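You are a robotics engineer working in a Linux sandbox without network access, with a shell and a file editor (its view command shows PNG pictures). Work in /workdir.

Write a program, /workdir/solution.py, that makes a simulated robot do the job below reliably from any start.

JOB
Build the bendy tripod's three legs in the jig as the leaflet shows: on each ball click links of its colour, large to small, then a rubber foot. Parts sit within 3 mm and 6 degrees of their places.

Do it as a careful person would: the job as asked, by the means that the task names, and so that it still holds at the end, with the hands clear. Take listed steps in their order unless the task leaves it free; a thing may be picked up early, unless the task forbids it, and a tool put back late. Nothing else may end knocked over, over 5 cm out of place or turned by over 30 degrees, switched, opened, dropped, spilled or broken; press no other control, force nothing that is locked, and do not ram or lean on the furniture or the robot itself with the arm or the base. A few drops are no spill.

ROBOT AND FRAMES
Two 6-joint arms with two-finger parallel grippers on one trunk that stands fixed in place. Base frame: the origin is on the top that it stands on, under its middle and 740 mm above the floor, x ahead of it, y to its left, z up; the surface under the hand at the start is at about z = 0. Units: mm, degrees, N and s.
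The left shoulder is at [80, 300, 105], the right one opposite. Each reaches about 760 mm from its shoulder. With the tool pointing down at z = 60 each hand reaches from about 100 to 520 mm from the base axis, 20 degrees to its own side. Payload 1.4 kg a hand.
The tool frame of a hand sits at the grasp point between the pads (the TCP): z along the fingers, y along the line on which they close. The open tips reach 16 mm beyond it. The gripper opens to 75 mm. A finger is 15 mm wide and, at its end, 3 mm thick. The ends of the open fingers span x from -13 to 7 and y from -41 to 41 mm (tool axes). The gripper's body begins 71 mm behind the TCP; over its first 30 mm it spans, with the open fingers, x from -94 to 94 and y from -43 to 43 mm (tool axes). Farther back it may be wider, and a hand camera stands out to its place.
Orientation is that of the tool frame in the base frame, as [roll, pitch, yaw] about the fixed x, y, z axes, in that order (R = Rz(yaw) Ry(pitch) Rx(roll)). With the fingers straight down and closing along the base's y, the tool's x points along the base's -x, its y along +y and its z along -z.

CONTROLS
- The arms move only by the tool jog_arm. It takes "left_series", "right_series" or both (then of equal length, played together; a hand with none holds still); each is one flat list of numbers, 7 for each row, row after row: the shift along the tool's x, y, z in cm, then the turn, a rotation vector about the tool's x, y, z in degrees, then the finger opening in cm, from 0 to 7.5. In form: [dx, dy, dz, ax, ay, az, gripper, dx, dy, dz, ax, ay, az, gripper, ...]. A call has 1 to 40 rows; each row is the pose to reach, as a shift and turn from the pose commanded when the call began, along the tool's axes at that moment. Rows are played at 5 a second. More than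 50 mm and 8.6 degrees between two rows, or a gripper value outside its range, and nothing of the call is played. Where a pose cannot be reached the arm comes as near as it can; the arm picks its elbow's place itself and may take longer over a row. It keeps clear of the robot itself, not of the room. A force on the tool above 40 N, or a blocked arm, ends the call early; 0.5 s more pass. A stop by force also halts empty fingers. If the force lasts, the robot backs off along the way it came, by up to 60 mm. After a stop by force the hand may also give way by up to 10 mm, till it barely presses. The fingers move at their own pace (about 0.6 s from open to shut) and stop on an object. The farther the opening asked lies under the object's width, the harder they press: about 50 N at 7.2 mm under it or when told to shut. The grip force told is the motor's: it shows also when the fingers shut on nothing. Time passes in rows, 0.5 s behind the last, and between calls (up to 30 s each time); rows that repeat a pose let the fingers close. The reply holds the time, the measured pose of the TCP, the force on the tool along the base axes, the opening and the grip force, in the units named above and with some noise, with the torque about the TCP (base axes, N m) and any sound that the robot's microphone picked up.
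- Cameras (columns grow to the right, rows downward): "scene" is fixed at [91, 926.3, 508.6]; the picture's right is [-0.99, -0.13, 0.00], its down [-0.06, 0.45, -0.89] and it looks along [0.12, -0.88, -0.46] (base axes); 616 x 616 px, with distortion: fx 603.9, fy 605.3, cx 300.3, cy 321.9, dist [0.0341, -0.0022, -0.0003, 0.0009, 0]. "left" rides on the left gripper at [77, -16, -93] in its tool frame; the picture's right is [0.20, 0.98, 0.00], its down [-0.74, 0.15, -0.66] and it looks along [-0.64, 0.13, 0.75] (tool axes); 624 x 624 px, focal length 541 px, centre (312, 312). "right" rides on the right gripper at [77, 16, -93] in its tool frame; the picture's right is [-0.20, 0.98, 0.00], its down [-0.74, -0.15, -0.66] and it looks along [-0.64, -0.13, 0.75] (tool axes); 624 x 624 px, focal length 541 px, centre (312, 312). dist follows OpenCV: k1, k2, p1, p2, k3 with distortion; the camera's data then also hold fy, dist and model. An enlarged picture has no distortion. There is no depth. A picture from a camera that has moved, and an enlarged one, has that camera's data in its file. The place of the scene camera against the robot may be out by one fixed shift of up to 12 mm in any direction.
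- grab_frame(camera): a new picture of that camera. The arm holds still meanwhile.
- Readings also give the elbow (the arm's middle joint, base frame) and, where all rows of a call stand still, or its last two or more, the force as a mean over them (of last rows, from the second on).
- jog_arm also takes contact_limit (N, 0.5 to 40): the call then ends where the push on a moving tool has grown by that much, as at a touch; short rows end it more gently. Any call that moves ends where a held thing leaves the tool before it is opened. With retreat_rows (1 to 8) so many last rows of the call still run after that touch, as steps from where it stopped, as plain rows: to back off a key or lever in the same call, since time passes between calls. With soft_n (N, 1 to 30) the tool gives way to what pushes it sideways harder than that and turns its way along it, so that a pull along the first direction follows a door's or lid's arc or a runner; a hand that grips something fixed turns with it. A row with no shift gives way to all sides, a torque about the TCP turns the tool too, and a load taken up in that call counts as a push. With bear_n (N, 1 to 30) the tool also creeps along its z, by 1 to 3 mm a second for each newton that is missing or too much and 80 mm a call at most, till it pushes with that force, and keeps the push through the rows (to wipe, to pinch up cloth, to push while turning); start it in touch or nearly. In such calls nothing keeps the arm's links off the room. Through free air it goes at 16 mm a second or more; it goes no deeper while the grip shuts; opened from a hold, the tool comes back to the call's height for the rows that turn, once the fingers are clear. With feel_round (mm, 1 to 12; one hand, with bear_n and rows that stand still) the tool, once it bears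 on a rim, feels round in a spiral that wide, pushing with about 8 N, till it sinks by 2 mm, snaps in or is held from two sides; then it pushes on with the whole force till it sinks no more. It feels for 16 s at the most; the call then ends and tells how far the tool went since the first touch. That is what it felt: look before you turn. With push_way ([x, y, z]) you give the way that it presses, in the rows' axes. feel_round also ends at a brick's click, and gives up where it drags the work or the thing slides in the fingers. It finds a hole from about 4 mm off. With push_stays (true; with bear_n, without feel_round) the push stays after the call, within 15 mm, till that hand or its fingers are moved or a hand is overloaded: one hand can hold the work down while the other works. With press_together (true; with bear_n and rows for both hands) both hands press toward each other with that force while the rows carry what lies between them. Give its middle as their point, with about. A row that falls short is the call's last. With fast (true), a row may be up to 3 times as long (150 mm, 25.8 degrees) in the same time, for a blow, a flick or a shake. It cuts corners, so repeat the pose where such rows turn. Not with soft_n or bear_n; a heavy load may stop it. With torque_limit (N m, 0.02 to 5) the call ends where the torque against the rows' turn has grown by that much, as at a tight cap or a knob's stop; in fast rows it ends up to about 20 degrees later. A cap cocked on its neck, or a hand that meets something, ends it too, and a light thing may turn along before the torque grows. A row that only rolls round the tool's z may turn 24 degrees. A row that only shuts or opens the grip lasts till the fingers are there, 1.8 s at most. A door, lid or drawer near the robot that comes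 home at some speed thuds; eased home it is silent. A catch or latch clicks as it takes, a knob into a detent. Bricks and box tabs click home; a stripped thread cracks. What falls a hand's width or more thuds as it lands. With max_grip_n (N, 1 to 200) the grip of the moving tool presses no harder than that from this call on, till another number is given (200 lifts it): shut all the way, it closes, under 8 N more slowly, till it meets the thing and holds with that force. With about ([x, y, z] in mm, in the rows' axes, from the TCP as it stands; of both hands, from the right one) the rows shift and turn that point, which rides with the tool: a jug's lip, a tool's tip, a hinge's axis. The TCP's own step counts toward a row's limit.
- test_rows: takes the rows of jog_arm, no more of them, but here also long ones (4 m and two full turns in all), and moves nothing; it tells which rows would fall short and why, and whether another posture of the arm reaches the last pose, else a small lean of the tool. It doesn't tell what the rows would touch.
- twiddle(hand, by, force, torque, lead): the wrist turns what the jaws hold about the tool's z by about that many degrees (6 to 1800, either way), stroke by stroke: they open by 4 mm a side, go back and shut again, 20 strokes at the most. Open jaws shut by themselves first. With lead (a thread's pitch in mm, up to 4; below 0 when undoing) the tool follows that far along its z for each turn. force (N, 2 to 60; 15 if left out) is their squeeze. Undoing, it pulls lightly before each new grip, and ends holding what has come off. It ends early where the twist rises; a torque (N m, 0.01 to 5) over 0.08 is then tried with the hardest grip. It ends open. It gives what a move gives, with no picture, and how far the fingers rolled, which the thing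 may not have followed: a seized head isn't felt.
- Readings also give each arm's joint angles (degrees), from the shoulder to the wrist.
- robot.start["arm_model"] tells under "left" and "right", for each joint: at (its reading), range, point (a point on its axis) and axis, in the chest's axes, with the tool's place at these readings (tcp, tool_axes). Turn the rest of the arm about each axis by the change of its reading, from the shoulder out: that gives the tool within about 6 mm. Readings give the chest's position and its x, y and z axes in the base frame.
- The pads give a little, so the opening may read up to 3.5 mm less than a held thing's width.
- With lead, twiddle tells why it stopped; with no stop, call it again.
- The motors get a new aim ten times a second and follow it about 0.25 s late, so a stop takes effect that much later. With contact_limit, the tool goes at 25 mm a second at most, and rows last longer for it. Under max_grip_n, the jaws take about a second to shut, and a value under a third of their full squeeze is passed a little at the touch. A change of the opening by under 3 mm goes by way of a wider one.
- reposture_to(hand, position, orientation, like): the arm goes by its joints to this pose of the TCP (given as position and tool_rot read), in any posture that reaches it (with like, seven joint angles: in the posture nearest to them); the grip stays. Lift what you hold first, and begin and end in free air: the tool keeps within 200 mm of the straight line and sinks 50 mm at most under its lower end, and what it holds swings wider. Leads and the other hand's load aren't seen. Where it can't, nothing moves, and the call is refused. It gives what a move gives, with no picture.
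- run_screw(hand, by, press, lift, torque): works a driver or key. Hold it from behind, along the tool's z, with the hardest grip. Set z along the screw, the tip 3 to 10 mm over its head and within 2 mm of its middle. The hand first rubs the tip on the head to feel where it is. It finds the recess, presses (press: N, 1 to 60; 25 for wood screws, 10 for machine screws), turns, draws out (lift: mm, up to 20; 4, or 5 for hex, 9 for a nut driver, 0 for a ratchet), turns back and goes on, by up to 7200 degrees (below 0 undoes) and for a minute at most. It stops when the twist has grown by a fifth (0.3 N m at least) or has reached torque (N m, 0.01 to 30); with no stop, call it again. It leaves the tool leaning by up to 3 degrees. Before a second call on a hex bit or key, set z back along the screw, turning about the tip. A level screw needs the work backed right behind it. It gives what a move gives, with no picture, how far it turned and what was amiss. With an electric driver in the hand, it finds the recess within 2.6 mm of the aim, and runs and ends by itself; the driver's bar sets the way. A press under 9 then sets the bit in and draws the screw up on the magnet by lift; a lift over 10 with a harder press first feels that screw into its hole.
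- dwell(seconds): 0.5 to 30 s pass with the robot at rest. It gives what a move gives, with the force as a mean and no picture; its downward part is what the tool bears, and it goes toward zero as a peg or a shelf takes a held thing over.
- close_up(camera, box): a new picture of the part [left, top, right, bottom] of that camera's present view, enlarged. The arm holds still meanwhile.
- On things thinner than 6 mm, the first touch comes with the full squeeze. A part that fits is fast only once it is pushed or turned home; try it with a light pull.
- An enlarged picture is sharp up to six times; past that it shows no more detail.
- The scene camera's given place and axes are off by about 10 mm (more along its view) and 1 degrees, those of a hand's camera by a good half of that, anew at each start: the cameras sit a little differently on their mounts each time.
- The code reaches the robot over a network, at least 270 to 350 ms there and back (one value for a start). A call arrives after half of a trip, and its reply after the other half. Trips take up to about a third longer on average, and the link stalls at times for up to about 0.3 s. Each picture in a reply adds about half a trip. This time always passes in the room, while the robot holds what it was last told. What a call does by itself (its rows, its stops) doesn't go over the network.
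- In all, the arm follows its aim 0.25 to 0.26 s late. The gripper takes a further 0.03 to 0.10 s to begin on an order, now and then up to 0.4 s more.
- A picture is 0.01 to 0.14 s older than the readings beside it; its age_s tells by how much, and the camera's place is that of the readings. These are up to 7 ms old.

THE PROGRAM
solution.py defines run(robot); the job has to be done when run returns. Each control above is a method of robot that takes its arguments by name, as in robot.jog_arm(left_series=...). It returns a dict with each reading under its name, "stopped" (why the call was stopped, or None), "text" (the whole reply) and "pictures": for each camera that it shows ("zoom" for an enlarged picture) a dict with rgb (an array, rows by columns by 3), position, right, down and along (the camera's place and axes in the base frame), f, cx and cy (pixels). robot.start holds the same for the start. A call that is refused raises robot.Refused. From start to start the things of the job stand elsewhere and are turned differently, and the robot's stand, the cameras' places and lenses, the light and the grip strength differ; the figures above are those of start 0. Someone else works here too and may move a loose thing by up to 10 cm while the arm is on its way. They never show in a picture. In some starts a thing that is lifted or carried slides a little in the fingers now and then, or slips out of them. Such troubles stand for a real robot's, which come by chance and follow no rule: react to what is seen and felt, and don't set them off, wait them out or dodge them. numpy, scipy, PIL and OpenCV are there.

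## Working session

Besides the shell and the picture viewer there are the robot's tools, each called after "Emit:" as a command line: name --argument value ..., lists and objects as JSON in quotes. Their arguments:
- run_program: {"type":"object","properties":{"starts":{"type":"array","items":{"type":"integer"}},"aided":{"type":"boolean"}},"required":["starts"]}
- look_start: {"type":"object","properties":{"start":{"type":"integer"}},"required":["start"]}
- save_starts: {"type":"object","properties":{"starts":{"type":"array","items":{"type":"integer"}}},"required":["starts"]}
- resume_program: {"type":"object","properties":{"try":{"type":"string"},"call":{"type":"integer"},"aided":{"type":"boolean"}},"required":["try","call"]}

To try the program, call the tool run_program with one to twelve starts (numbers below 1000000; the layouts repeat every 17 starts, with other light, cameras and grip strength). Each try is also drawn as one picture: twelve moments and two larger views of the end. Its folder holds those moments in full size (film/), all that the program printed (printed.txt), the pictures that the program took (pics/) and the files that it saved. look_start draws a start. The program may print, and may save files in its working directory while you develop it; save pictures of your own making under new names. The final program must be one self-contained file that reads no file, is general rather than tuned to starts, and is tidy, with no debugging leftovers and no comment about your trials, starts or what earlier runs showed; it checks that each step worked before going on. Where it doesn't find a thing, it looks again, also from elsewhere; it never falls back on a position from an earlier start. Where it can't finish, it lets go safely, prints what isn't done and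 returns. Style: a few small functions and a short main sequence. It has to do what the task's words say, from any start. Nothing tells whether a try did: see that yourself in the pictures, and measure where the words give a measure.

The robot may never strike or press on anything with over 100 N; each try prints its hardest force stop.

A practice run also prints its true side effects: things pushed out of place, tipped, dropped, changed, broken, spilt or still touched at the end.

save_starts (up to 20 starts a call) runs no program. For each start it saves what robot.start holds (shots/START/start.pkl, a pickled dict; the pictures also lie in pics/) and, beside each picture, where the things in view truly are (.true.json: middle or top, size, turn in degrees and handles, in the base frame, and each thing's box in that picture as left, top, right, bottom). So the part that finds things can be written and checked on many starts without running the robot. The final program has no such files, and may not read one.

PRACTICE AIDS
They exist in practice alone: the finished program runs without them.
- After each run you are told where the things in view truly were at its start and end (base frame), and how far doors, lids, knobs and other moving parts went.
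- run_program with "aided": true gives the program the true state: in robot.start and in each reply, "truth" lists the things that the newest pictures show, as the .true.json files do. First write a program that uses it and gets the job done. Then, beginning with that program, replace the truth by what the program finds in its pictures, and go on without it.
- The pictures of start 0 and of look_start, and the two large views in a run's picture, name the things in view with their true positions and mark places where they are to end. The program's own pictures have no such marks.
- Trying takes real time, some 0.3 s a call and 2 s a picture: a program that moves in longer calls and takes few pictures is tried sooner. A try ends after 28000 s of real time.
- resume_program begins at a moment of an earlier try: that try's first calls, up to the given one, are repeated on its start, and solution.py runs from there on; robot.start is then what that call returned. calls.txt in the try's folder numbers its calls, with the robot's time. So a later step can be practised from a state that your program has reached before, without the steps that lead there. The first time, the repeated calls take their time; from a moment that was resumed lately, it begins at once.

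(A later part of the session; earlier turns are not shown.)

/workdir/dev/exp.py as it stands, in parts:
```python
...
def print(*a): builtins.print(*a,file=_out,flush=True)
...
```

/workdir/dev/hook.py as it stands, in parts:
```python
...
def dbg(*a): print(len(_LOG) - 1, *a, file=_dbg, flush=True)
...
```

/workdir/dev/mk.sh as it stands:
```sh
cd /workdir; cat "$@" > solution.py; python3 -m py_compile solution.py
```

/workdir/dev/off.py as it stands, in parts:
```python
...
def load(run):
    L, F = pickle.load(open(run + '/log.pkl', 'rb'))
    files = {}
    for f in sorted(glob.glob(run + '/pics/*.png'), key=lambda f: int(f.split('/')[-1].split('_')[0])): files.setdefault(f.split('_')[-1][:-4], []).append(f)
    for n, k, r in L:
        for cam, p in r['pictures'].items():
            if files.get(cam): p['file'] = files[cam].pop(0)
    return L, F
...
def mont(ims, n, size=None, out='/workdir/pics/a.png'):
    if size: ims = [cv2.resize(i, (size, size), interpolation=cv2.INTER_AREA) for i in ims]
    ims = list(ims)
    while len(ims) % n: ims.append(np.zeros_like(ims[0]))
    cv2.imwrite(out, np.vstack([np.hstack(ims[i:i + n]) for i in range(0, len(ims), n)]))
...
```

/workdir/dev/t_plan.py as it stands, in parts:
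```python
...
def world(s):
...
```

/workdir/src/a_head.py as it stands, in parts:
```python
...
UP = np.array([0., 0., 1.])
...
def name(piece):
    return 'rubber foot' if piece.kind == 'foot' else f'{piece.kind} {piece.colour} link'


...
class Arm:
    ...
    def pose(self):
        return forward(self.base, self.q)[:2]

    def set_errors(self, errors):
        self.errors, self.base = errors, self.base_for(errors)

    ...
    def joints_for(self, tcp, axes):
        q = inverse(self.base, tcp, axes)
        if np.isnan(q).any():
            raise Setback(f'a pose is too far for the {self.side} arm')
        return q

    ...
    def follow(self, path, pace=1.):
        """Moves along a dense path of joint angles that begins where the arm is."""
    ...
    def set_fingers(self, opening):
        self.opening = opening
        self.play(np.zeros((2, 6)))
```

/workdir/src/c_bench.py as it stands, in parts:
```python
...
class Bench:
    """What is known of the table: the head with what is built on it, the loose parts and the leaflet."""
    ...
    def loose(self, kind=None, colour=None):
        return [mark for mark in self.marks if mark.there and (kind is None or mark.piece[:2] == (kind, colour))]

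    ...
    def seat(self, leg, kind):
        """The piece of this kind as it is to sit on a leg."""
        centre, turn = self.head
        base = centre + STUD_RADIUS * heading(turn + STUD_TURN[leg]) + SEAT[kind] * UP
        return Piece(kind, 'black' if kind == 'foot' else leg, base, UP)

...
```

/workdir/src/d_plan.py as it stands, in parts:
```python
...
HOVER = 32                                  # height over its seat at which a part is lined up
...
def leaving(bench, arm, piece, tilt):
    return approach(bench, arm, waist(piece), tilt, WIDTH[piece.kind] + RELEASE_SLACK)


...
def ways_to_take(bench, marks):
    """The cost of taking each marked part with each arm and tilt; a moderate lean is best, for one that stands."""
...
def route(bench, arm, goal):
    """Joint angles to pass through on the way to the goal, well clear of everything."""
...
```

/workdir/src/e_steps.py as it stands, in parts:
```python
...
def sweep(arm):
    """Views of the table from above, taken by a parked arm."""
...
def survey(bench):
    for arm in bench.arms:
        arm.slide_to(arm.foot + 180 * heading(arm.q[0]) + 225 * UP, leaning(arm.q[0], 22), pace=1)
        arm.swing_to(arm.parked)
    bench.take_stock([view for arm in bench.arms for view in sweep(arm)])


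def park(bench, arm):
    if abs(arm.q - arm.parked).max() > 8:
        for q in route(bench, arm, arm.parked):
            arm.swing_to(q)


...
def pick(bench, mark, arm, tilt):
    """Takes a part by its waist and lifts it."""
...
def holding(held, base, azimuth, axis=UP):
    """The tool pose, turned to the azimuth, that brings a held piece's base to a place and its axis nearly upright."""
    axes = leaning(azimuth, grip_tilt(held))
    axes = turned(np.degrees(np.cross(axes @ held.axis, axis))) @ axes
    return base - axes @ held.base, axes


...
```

```bash
cd /workdir && cat > dev/e8.py <<'EOF'


def run(robot):
    rng = np.random.default_rng(int(abs(robot.start['left_position'][0]) * 10))
    bench = Bench(robot); survey(bench)
    for mark in list(bench.loose())[:10]:
        takes = ways_to_take(bench, [mark])
        if not takes: continue
        try:
            mark, arm, tilt = min(takes, key=takes.get)
            pick(bench, mark, arm, tilt)
            leg = mark.piece.colour.replace('black', 'teal'); seat = bench.seat(leg, mark.piece.kind)
            plan = leaving(bench, arm, seat, tilt)
            share = rng.choice([0, .2, .5, .8, 1])
            if plan.cost < np.inf and share:
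                tcp, axes = holding(arm.held, seat.base, plan.azimuth)
                way = np.vstack([arm.q, route(bench, arm, arm.joints_for(tcp + HOVER * UP, axes))])
                way = np.vstack([np.linspace(a, b, 200) for a, b in zip(way, way[1:])])
                arm.follow(way[:int(share * len(way))])
            dbg('DROP', name(arm.held), share, arm.pose[0]); arm.held = None
            arm.set_fingers(50); robot.dwell(seconds=2); robot.grab_frame(camera='scene')
        except Setback as e: print(e)
    for arm in bench.arms: park(bench, arm)
    dbg('FINAL SWEEP')
    for arm in bench.arms:
        for v in sweep(arm): _FITS.append(('sweep', v.index, v.place, v.axes, [], [], []))
    _FITS.append(('bench', [a.errors for a in bench.arms], [tuple(m.piece) for m in bench.studs], bench.leaflet, bench.ground))
    robot.grab_frame(camera='scene')
EOF
sh dev/mk.sh src/[a-z]_*.py dev/e8.py dev/hook.py; python3 - <<'EOF'
import sys; sys.path.insert(0,'dev'); from t_plan import *
b=world(5); a=b.arms[0]; a.set_errors(np.zeros(19)); print(g['own_clearance'](a,np.array([[47.5,-39.8,150.8,55.5,94.3-90,28.8]]),50), g['inverse'](a.foot,np.array([134.6, 205.7, 32.3]),g['Rotation'].from_euler('xyz',load('runs/021_start22')[0][66][2]['left_tool_rot'],degrees=True).as_matrix()))
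EOF
```

```text
[[-13.7  24.    7.8  43.6  75.1  87. ]] [-47.4 -39.6 151.   55.1   4.2 -28.6]
```

Emit:
run_program --starts '[40,41,42,43,44,45]' --aided true

```text
start 40: the program ran to its end; ended at 444 s after 252 calls; force stops 0; side effects: none; picture: runs/022_start40/film.png
truly, at the start (base frame, mm): large orange link middle [324.0, 281.0, 27.0], turned -57.0 degrees; medium orange link middle [436.0, 46.0, 25.0], turned -86.0 degrees; small orange link middle [221.0, -59.0, 22.0], turned -54.0 degrees; rubber foot middle [467.0, -275.0, 15.0], turned 35.0 degrees; large teal link middle [305.0, -331.0, 27.0], turned -134.0 degrees; medium teal link middle [340.0, -66.0, 25.0], turned 95.0 degrees; small teal link middle [395.0, 102.0, 22.0], turned 122.0 degrees; rubber foot middle [327.0, 165.0, 15.0], turned 55.0 degrees; large white link middle [118.0, -11.0, 27.0], turned 54.0 degrees; small white link middle [196.0, 128.0, 22.0], turned 43.0 degrees; rubber foot middle [157.0, 197.0, 15.0], turned 2.0 degrees; leaflet middle [571.0, 105.0, 133.0], turned -92.0 degrees; bendy tripod head middle [279.0, 30.0, 46.0], turned -90.0 degrees
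truly, at the end (base frame, mm): large orange link middle [317.0, 136.0, 14.0], turned -159.0 degrees; medium orange link middle [394.0, 171.0, 13.0], turned -41.0 degrees; small orange link middle [231.0, -55.0, 22.0], turned -55.0 degrees; rubber foot middle [442.0, -277.0, 15.0], turned 36.0 degrees; large teal link middle [325.0, -176.0, 14.0], turned 17.0 degrees; medium teal link middle [145.0, -152.0, 13.0], turned 34.0 degrees; rubber foot middle [305.0, 174.0, 15.0], turned 55.0 degrees; large white link middle [117.0, -13.0, 27.0], turned 53.0 degrees; medium white link middle [83.0, 64.0, 13.0], turned -164.0 degrees; small white link middle [196.0, 128.0, 22.0], turned 43.0 degrees; rubber foot middle [157.0, 197.0, 15.0], turned 2.0 degrees; bendy tripod head middle [279.0, 30.0, 46.0], turned -90.0 degrees
a part has been moved

start 41: the program ran to its end; ended at 416 s after 241 calls; force stops 0; side effects: none; picture: runs/022_start41/film.png
truly, at the start (base frame, mm): large orange link middle [375.0, 278.0, 27.0], turned -132.0 degrees; medium orange link middle [248.0, -226.0, 25.0], turned 143.0 degrees; small orange link middle [354.0, 83.0, 22.0], turned -119.0 degrees; rubber foot middle [268.0, -166.0, 15.0], turned 64.0 degrees; large teal link middle [461.0, -201.0, 27.0], turned 105.0 degrees; medium teal link middle [219.0, 207.0, 25.0], turned 57.0 degrees; small teal link middle [364.0, -19.0, 22.0], turned -65.0 degrees; rubber foot middle [163.0, 188.0, 15.0], turned -89.0 degrees; large white link middle [176.0, 25.0, 27.0], turned 40.0 degrees; medium white link middle [459.0, -335.0, 25.0], turned -20.0 degrees; small white link middle [356.0, -202.0, 22.0], turned 173.0 degrees; rubber foot middle [242.0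, 86.0, 15.0], turned 19.0 degrees; leaflet middle [572.0, 80.0, 133.0], turned -89.0 degrees; bendy tripod head middle [279.0, -20.0, 46.0], turned -90.0 degrees
truly, at the end (base frame, mm): large orange link middle [350.0, 279.0, 27.0], turned -132.0 degrees; medium orange link middle [245.0, -194.0, 25.0], turned 152.0 degrees; small orange link middle [338.0, 73.0, 22.0], turned -121.0 degrees; rubber foot middle [268.0, -166.0, 15.0], turned 64.0 degrees; large teal link middle [461.0, -201.0, 27.0], turned 105.0 degrees; medium teal link middle [199.0, 171.0, 13.0], turned -84.0 degrees; small teal link middle [363.0, -19.0, 22.0], turned -65.0 degrees; rubber foot middle [147.0, 236.0, 15.0], turned 126.0 degrees; large white link middle [188.0, 4.0, 27.0], turned 32.0 degrees; medium white link middle [459.0, -335.0, 25.0], turned -20.0 degrees; small white link middle [330.0, -179.0, 22.0], turned 178.0 degrees; rubber foot middle [274.0, 182.0, 12.0], turned 158.0 degrees; bendy tripod head middle [279.0, -20.0, 46.0], turned -90.0 degrees
a part has been moved
a part has been moved

start 42: the program ran to its end; ended at 408 s after 223 calls; force stops 0; side effects: none; picture: runs/022_start42/film.png
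truly, at the start (base frame, mm): large orange link middle [320.0, 159.0, 27.0], turned -6.0 degrees; medium orange link middle [312.0, -171.0, 25.0], turned -37.0 degrees; small orange link middle [373.0, 296.0, 22.0], turned -34.0 degrees; rubber foot middle [303.0, -245.0, 15.0], turned -143.0 degrees; large teal link middle [208.0, -286.0, 27.0], turned -89.0 degrees; medium teal link middle [377.0, 86.0, 25.0], turned -103.0 degrees; small teal link middle [372.0, -263.0, 22.0], turned -142.0 degrees; rubber foot middle [514.0, 267.0, 15.0], turned -85.0 degrees; large white link middle [292.0, 229.0, 27.0], turned 25.0 degrees; medium white link middle [190.0, 45.0, 25.0], turned 74.0 degrees; small white link middle [407.0, -75.0, 22.0], turned -158.0 degrees; rubber foot middle [33.0, 77.0, 15.0], turned 69.0 degrees; bendy tripod head middle [279.0, -20.0, 46.0], turned -90.0 degrees; leaflet middle [564.0, -1.0, 133.0], turned -83.0 degrees
truly, at the end (base frame, mm): large orange link middle [298.0, 171.0, 27.0], turned -6.0 degrees; medium orange link middle [402.0, -179.0, 25.0], turned -36.0 degrees; small orange link middle [433.0, 16.0, 11.0], turned -93.0 degrees; rubber foot middle [298.0, -209.0, 15.0], turned -134.0 degrees; large teal link middle [208.0, -286.0, 27.0], turned -89.0 degrees; medium teal link middle [444.0, 90.0, 13.0], turned 29.0 degrees; small teal link middle [372.0, -263.0, 22.0], turned -142.0 degrees; large white link middle [292.0, 229.0, 27.0], turned 25.0 degrees; medium white link middle [164.0, -82.0, 13.0], turned 123.0 degrees; small white link middle [385.0, -89.0, 22.0], turned -158.0 degrees; rubber foot middle [33.0, 77.0, 15.0], turned 69.0 degrees; bendy tripod head middle [279.0, -20.0, 46.0], turned -90.0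 degrees
a part has been moved
a part has been moved
a part has been moved

start 43: the program ran to its end; ended at 411 s after 233 calls; force stops 0; side effects: none; picture: runs/022_start43/film.png
truly, at the start (base frame, mm): medium orange link middle [311.0, 315.0, 25.0], turned 47.0 degrees; small orange link middle [348.0, 127.0, 22.0], turned -164.0 degrees; rubber foot middle [375.0, -80.0, 15.0], turned 107.0 degrees; large teal link middle [202.0, -194.0, 27.0], turned 27.0 degrees; small teal link middle [151.0, 79.0, 22.0], turned -178.0 degrees; rubber foot middle [193.0, 403.0, 15.0], turned -133.0 degrees; large white link middle [415.0, 479.0, 27.0], turned -25.0 degrees; medium white link middle [232.0, -100.0, 25.0], turned -76.0 degrees; small white link middle [239.0, 258.0, 22.0], turned -7.0 degrees; rubber foot middle [214.0, 350.0, 15.0], turned -21.0 degrees; leaflet middle [538.0, 171.0, 133.0], turned -92.0 degrees; bendy tripod head middle [229.0, 130.0, 46.0], turned -90.0 degrees
truly, at the end (base frame, mm): medium orange link middle [202.0, 303.0, 13.0], turned 107.0 degrees; small orange link middle [348.0, 127.0, 22.0], turned -164.0 degrees; rubber foot middle [357.0, -61.0, 15.0], turned 107.0 degrees; large teal link middle [385.0, 92.0, 14.0], turned 48.0 degrees; medium teal link middle [-31.0, 170.0, 13.0], turned -171.0 degrees; small teal link middle [151.0, 79.0, 22.0], turned -178.0 degrees; rubber foot middle [182.0, 381.0, 15.0], turned -133.0 degrees; large white link middle [415.0, 479.0, 27.0], turned -25.0 degrees; medium white link middle [222.0, -76.0, 25.0], turned -76.0 degrees; small white link middle [239.0, 258.0, 22.0], turned -7.0 degrees; rubber foot middle [214.0, 350.0, 15.0], turned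 -21.0 degrees; bendy tripod head middle [229.0, 130.0, 46.0], turned -90.0 degrees; leaflet middle [538.0, 171.0, 133.0], turned -92.0 degrees; dive filter middle [272.0, -795.0, 35.0], turned -90.0 degrees
a part has been moved
the right arm fell short
the medium orange link slipped out
a part has been moved

start 44: the program ran to its end; ended at 446 s after 260 calls; force stops 0; side effects: none; picture: runs/022_start44/film.png
truly, at the start (base frame, mm): large orange link middle [408.0, 359.0, 27.0], turned -98.0 degrees; medium orange link middle [237.0, -412.0, 25.0], turned -112.0 degrees; small orange link middle [251.0, -166.0, 22.0], turned -144.0 degrees; rubber foot middle [353.0, -147.0, 15.0], turned 124.0 degrees; large teal link middle [365.0, -334.0, 27.0], turned 133.0 degrees; medium teal link middle [213.0, 103.0, 25.0], turned 57.0 degrees; small teal link middle [313.0, -219.0, 22.0], turned 14.0 degrees; rubber foot middle [403.0, -98.0, 15.0], turned 24.0 degrees; large white link middle [212.0, 257.0, 27.0], turned 85.0 degrees; medium white link middle [186.0, -395.0, 25.0], turned -8.0 degrees; small white link middle [246.0, 170.0, 22.0], turned -169.0 degrees; leaflet middle [586.0, 113.0, 133.0], turned -90.0 degrees; bendy tripod head middle [279.0, -20.0, 46.0], turned -90.0 degrees
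truly, at the end (base frame, mm): large orange link middle [449.0, 53.0, 14.0], turned 81.0 degrees; medium orange link middle [335.0, -261.0, 25.0], turned -64.0 degrees; small orange link middle [254.0, -124.0, 22.0], turned -142.0 degrees; rubber foot middle [128.0, -82.0, 13.0], turned 140.0 degrees; large teal link middle [575.0, -221.0, 14.0], turned 61.0 degrees; medium teal link middle [200.0, 125.0, 25.0], turned 57.0 degrees; small teal link middle [288.0, -227.0, 22.0], turned 14.0 degrees; rubber foot middle [464.0, -109.0, 13.0], turned 168.0 degrees; large white link middle [212.0, 257.0, 27.0], turned 85.0 degrees; medium white link middle [186.0, -395.0, 25.0], turned -8.0 degrees; small white link middle [246.0, 170.0, 22.0], turned -169.0 degrees; rubber foot middle [322.0, 200.0, 15.0], turned -54.0 degrees; bendy tripod head middle [279.0, -20.0, 46.0], turned -90.0 degrees
a part has been moved

start 45: the program ran to its end; ended at 459 s after 267 calls; force stops 0; side effects: none; picture: runs/022_start45/film.png
truly, at the start (base frame, mm): large orange link middle [134.0, 141.0, 27.0], turned -49.0 degrees; medium orange link middle [317.0, -295.0, 25.0], turned 127.0 degrees; small orange link middle [341.0, 499.0, 22.0], turned -114.0 degrees; large teal link middle [276.0, -200.0, 27.0], turned -44.0 degrees; medium teal link middle [191.0, 118.0, 25.0], turned -63.0 degrees; small teal link middle [285.0, -119.0, 22.0], turned -90.0 degrees; rubber foot middle [157.0, 403.0, 15.0], turned -157.0 degrees; large white link middle [310.0, 336.0, 27.0], turned -84.0 degrees; medium white link middle [415.0, 84.0, 25.0], turned 55.0 degrees; small white link middle [213.0, -55.0, 22.0], turned 162.0 degrees; rubber foot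 middle [251.0, 301.0, 15.0], turned -79.0 degrees; bendy tripod head middle [279.0, 80.0, 46.0], turned -90.0 degrees; leaflet middle [564.0, 36.0, 133.0], turned -93.0 degrees
truly, at the end (base frame, mm): large orange link middle [289.0, 96.0, 73.0], turned -11.0 degrees; medium orange link middle [334.0, -242.0, 25.0], turned 137.0 degrees; small orange link middle [392.0, 284.0, 22.0], turned -152.0 degrees; rubber foot middle [117.0, -68.0, 13.0], turned -51.0 degrees; large teal link middle [233.0, 2.0, 14.0], turned 78.0 degrees; medium teal link middle [155.0, 218.0, 13.0], turned -49.0 degrees; small teal link middle [97.0, 105.0, 11.0], turned 8.0 degrees; rubber foot middle [157.0, 403.0, 15.0], turned -157.0 degrees; large white link middle [310.0, 336.0, 27.0], turned -84.0 degrees; medium white link middle [223.0, -214.0, 13.0], turned -119.0 degrees; small white link middle [201.0, 24.0, 22.0], turned 46.0 degrees; rubber foot middle [251.0, 301.0, 15.0], turned -79.0 degrees; bendy tripod head middle [279.0, 80.0, 46.0], turned -90.0 degrees
a part has been moved
```

```bash
cd /workdir && grep -E "PICK|DROP|!!|SETBACK" runs/022_start43/dbg.txt | cut -c1-220; grep -h "!!" runs/022_*/dbg.txt | cut -d' ' -f2- | sort | uniq -c | sort -rn | head; python3 - <<'EOF'
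import sys; sys.path.insert(0,'dev'); from off import *
ims=[]
for s in range(40,46):
    L,F=load(f'runs/022_start{s}'); im=cv2.imread(L[-1][2]['pictures']['scene']['file']); ims.append(((im[130:600,50:520]/255)**.7*255).astype(np.uint8))
    if s==45: print(*[{k:v for k,v in t.items() if 'box' not in k} for t in L[-1][2]['truth']][:6],sep='\n')
mont(ims,3,520)
EOF
```

```text
60 PICK rubber foot [369.9 -78.4   0. ] left 22 clock 99.3
70 DROP rubber foot 0.8 [351.  -60.6  86.3]
73 PICK large teal link [ 198.7 -192.8    0. ] left 22 clock 148.5
87 DROP large teal link 0.8 [227.   99.3 141.6]
90 PICK small teal link [148.1  78.1   0. ] left 38 clock 174.2
92   SETBACK in pick a part has been moved 
92 PICK small orange link [344.4 126.2   0. ] right 22 clock 178.8
107   SETBACK in pick the right arm fell short 
107 PICK medium orange link [310.8 313.7   0. ] left 22 clock 204.6
117   SETBACK in pick the medium orange link slipped out 
117 PICK large orange link [316.6 391.8   0. ] left 22 clock 229.4
127 DROP large orange link 0.0 [287.6 383.4  88.5]
130 PICK medium teal link [142.7 157.1   0. ] left 27 clock 246.9
143 DROP medium teal link 0.2 [113.6 156.2 100.3]
146 PICK medium white link [ 229.1 -100.6    0. ] left 22 clock 271.8
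157 DROP medium white link 0.0 [218.3 -73.9  87.2]
160 PICK small white link [237.6 256.4   0. ] left 22 clock 292.2
163   SETBACK in pick a part has been moved 
163 PICK rubber foot [192.4 404.2   0. ] left 22 clock 298.4
172 DROP rubber foot 0.0 [178.5 375.8  90.5]
     19    !! None ['heard: thud']
      3    !! None ['heard: thud, thud']
{'name': 'large orange link', 'centre': [289.0, 96.0, 73.0], 'size': [33.0, 32.0, 55.0], 'yaw': -11.0, 'tilt': 103, 'foot_top_z': [45.0, 101.0]}
{'name': 'medium orange link', 'centre': [334.0, -242.0, 25.0], 'size': [29.0, 28.0, 49.0], 'yaw': 137.0, 'tilt': 0, 'foot_top_z': [0.0, 49.0]}
{'name': 'small orange link', 'centre': [392.0, 284.0, 22.0], 'size': [25.0, 24.0, 44.0], 'yaw': -152.0, 'tilt': 0, 'foot_top_z': [0.0, 44.0]}
{'name': 'rubber foot', 'centre': [117.0, -68.0, 13.0], 'size': [25.0, 24.0, 30.0], 'yaw': -51.0, 'tilt': 90, 'foot_top_z': [-1.0, 26.0]}
{'name': 'large teal link', 'centre': [233.0, 2.0, 14.0], 'size': [33.0, 32.0, 55.0], 'yaw': 78.0, 'tilt': 103, 'foot_top_z': [-12.0, 41.0]}
{'name': 'medium teal link', 'centre': [155.0, 218.0, 13.0], 'size': [29.0, 28.0, 49.0], 'yaw': -49.0, 'tilt': 104, 'foot_top_z': [-13.0, 38.0]}
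```

View /workdir/pics/a.png

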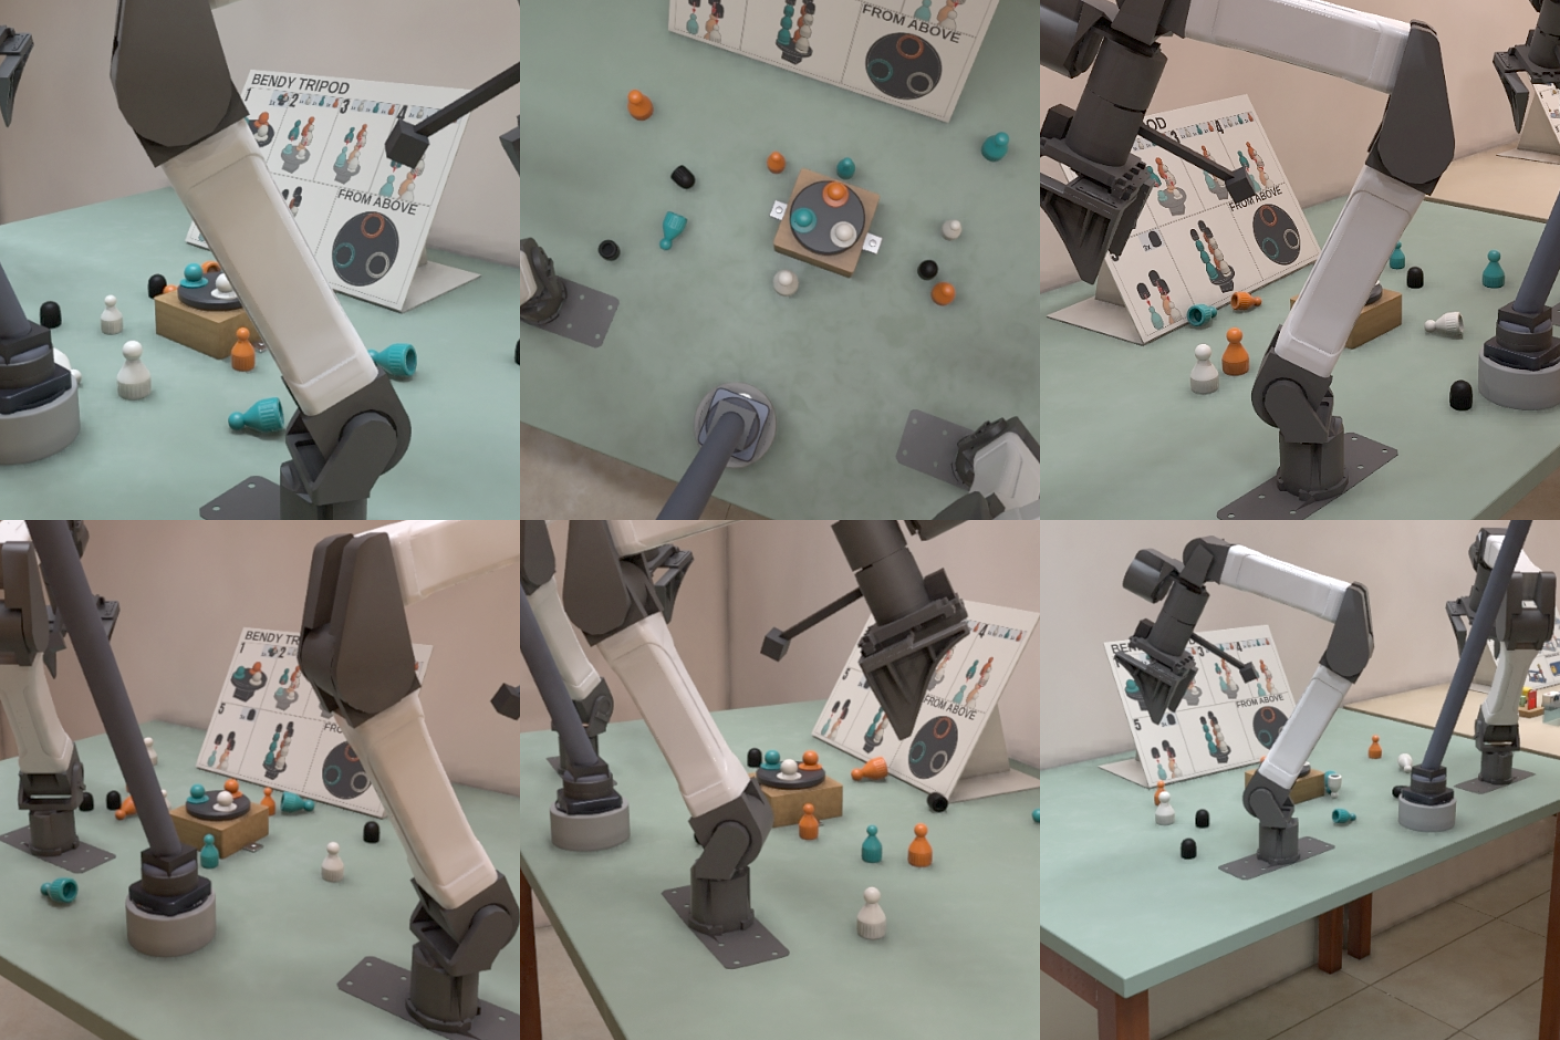

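```bash
cd /workdir && python3 - <<'EOF'
import sys; sys.path.insert(0,'dev'); from off import *
L,F=load('runs/022_start43')
for i in range(95,122):
    n,k,r=L[i]
    s='right' if i<108 else 'left'
    if n=='jog_arm': print(i,r['clock'],list(k)[0][0],len(list(k.values())[0])//7,np.array(list(k.values())[0]).reshape(-1,7)[-1]*[10,10,10,1,1,1,10],r[s+'_position'],r[s+'_joint angles'] if i<108 else '',r[s+'_gripper_width'],r[s+'_gripper_force'],r['stopped'],[l[-90:] for l in r['text'].splitlines() if 'reach' in l or 'heard' in l])
    else: print(i,n,[(t['centre'],t.get('tilt')) for t in r.get('truth',[]) if t['name']=='medium orange link'])
for s in range(40,46):
    L,F=load(f'runs/022_start{s}'); T={}
    for n,k,r in L[-62:]:
        for t in r.get('truth') or []:
            if 'link' in t['name'] or 'foot' in t['name']: T[t['name'],round(t['centre'][0]/8),round(t['centre'][1]/8)]=t
    print(s,[(t['name'][:9],t['centre'],t.get('tilt')) for t in T.values() if t.get('tilt')])
EOF
sed -n '/^92 PICK/,/^117 PICK/p' runs/022_start43/dbg.txt
```

```text
95 190.5 r 19 [239.6 482.2  48.4 -38.1   3.  -85.6  42. ] [326.7, 100.5, 83.7] [56.5, 37.1, 0.0, 65.1, 55.7, 89.8, -2.3] 42.1 0.0 None []
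96 grab_frame [([311.0, 315.0, 25.0], 0)]
97 194.2 r 1 [-7.7 -2.  -3.2  0.1 -0.8 -0.2 42. ] [330.4, 106.7, 89.1] [56.5, 38.1, 0.0, 62.4, 56.5, 89.7, -2.7] 42.1 0.0 None []
98 195.6 r 3 [ 2.2 -2.1 45.9  0.2  0.1  0.2 42. ] [341.3, 118.5, 49.2] [56.3, 42.6, 0.0, 63.8, 50.5, 90.0, -2.7] 42.1 0.1 None []
99 grab_frame [([311.0, 315.0, 25.0], 0)]
100 197.6 r 2 [ 0.4 -0.4 24.5 -0.2  0.   0.  42. ] [349.9, 134.4, 47.3] [56.3, 43.8, 0.0, 63.0, 46.8, 89.3, -2.8] 42.1 0.0 None []
101 198.8 r 2 [13.9 -1.3 11.6  0.3  2.7  0.1 42. ] [350.9, 135.3, 46.3] [56.3, 44.2, 0.0, 62.5, 46.9, 89.6, -2.8] 41.8 0.1 None []
102 199.8 r 1 [12.6 -0.8  9.1  0.   2.3  0.1 42. ] [351.1, 135.2, 45.5] [56.4, 44.2, 0.0, 62.8, 46.6, 89.7, -2.9] 41.8 0.0 None []
103 200.9 r 1 [10.6 -0.5  7.3  0.   2.   0.2 42. ] [350.9, 134.8, 44.9] [56.4, 44.0, 0.0, 63.4, 46.1, 89.7, -2.8] 41.7 0.1 None []
104 201.9 r 1 [10.2 -0.5  7.1 -0.   2.1  0.1 42. ] [351.0, 134.9, 44.4] [56.5, 43.9, 0.0, 63.5, 45.9, 90.1, -2.8] 41.7 0.1 None []
105 202.9 r 1 [10.2 -0.4  6.8 -0.2  2.1  0.2 42. ] [350.9, 134.7, 43.9] [56.5, 43.7, 0.0, 64.1, 45.4, 90.0, -3.0] 41.7 0.1 None []
106 204.6 r 4 [  9.5  -1.1 -60.9  -0.3   3.7   0.4  42. ] [317.2, 71.8, 29.1] [55.3, 45.3, 0.0, 62.5, 63.5, 89.3, -2.7] 42.1 0.0 None []
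107 grab_frame [([311.0, 315.0, 25.0], 0)]
108 214.1 r 11 [ 280.6  -26.1 -190.5    5.7  -16.2   14.7   42. ] [202.0, 391.1, 227.3]  42.0 0.0 None []
109 217.5 r 13 [  85.3 -174.3  -92.5   31.7    0.4   68.1   42. ] [202.0, 391.1, 227.3]  42.0 0.1 None []
110 219.8 l 6 [  41.6 -105.9  145.4   10.5    4.9   29.    46. ] [284.4, 310.1, 85.1]  45.7 0.0 None []
111 grab_frame [([311.0, 315.0, 25.0], 0)]
112 223.5 l 3 [ 0.8  1.4 49.2 -0.1  0.5 -0.5 46. ] [299.9, 310.9, 38.4]  45.7 0.0 None []
113 grab_frame [([311.0, 315.0, 25.0], 0)]
114 225.3 l 2 [-1.5  2.1 21.6 -0.2 -0.1 -0.1 46. ] [308.4, 313.1, 18.2]  45.7 0.1 None []
115 226.8 l 2 [0. 0. 0. 0. 0. 0. 0.] [307.9, 313.3, 17.3]  27.6 51.1 None []
116 227.8 l 1 [ -4.8  -0.8 -13.    0.2  -0.1   0.2   0. ] [305.8, 313.3, 29.2]  27.6 51.5 None []
117 229.4 l 4 [  3.6  -1.9 -62.7   0.2  -0.3   0.2   0. ] [283.4, 311.0, 87.1]  7.8 0.2 None []
118 231.7 l 3 [-13.2  66.2   7.9  -5.2  -0.4 -15.   50. ] [290.7, 377.6, 82.1]  50.0 0.0 None []
119 grab_frame [([202.0, 303.0, 13.0], 104)]
120 235.0 l 3 [-4.3  2.6 47.5 -0.3 -0.4 -0.  50. ] [312.6, 387.2, 43.0]  50.0 0.0 None []
121 236.0 l 1 [ 4.1  0.1  2.  -0.1  0.3  0.  50. ] [308.7, 385.2, 37.9]  50.0 0.0 None []
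40 [('medium or', [394.0, 171.0, 13.0], 104), ('large tea', [325.0, -176.0, 14.0], 103), ('medium te', [145.0, -152.0, 13.0], 104), ('medium wh', [83.0, 64.0, 13.0], 104), ('large ora', [317.0, 136.0, 14.0], 103)]
41 [('medium te', [199.0, 171.0, 13.0], 104), ('rubber fo', [147.0, 236.0, 15.0], 180), ('rubber fo', [274.0, 182.0, 12.0], 91)]
42 [('small ora', [433.0, 16.0, 11.0], 105), ('medium te', [444.0, 90.0, 13.0], 104), ('rubber fo', [451.0, -292.0, 13.0], 90), ('medium wh', [164.0, -82.0, 13.0], 104)]
43 [('medium or', [202.0, 303.0, 13.0], 104), ('large tea', [385.0, 92.0, 14.0], 103), ('medium te', [-31.0, 170.0, 13.0], 104)]
44 [('large ora', [449.0, 53.0, 14.0], 103), ('rubber fo', [128.0, -82.0, 13.0], 90), ('large tea', [575.0, -221.0, 14.0], 103), ('rubber fo', [464.0, -109.0, 13.0], 90)]
45 [('rubber fo', [117.0, -68.0, 13.0], 90), ('large tea', [233.0, 2.0, 14.0], 103), ('small tea', [97.0, 105.0, 11.0], 105), ('medium wh', [223.0, -214.0, 13.0], 104), ('small whi', [201.0, 24.0, 22.0], 180), ('large ora', [289.0, 96.0, 73.0], 103), ('medium te', [155.0, 218.0, 13.0], 104)]
92 PICK small orange link [344.4 126.2   0. ] right 22 clock 178.8
96   measure True [346.9 126.7  -0.7] 0.99/1.00 [-1.1 -0.3]
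99   measure True [348.4 126.8  -1.4] 0.97/1.00 [ 0.4 -0.2]
107   SETBACK in pick the right arm fell short 
107 PICK medium orange link [310.8 313.7   0. ] left 22 clock 204.6
111   measure True [309.2 313.    1.4] 1.00/1.00 [-1.8 -2. ]
113   measure True [309.2 314.4   0.5] 0.98/1.00 [-1.8 -0.6]
117   SETBACK in pick the medium orange link slipped out 
117 PICK large orange link [316.6 391.8   0. ] left 22 clock 229.4
```

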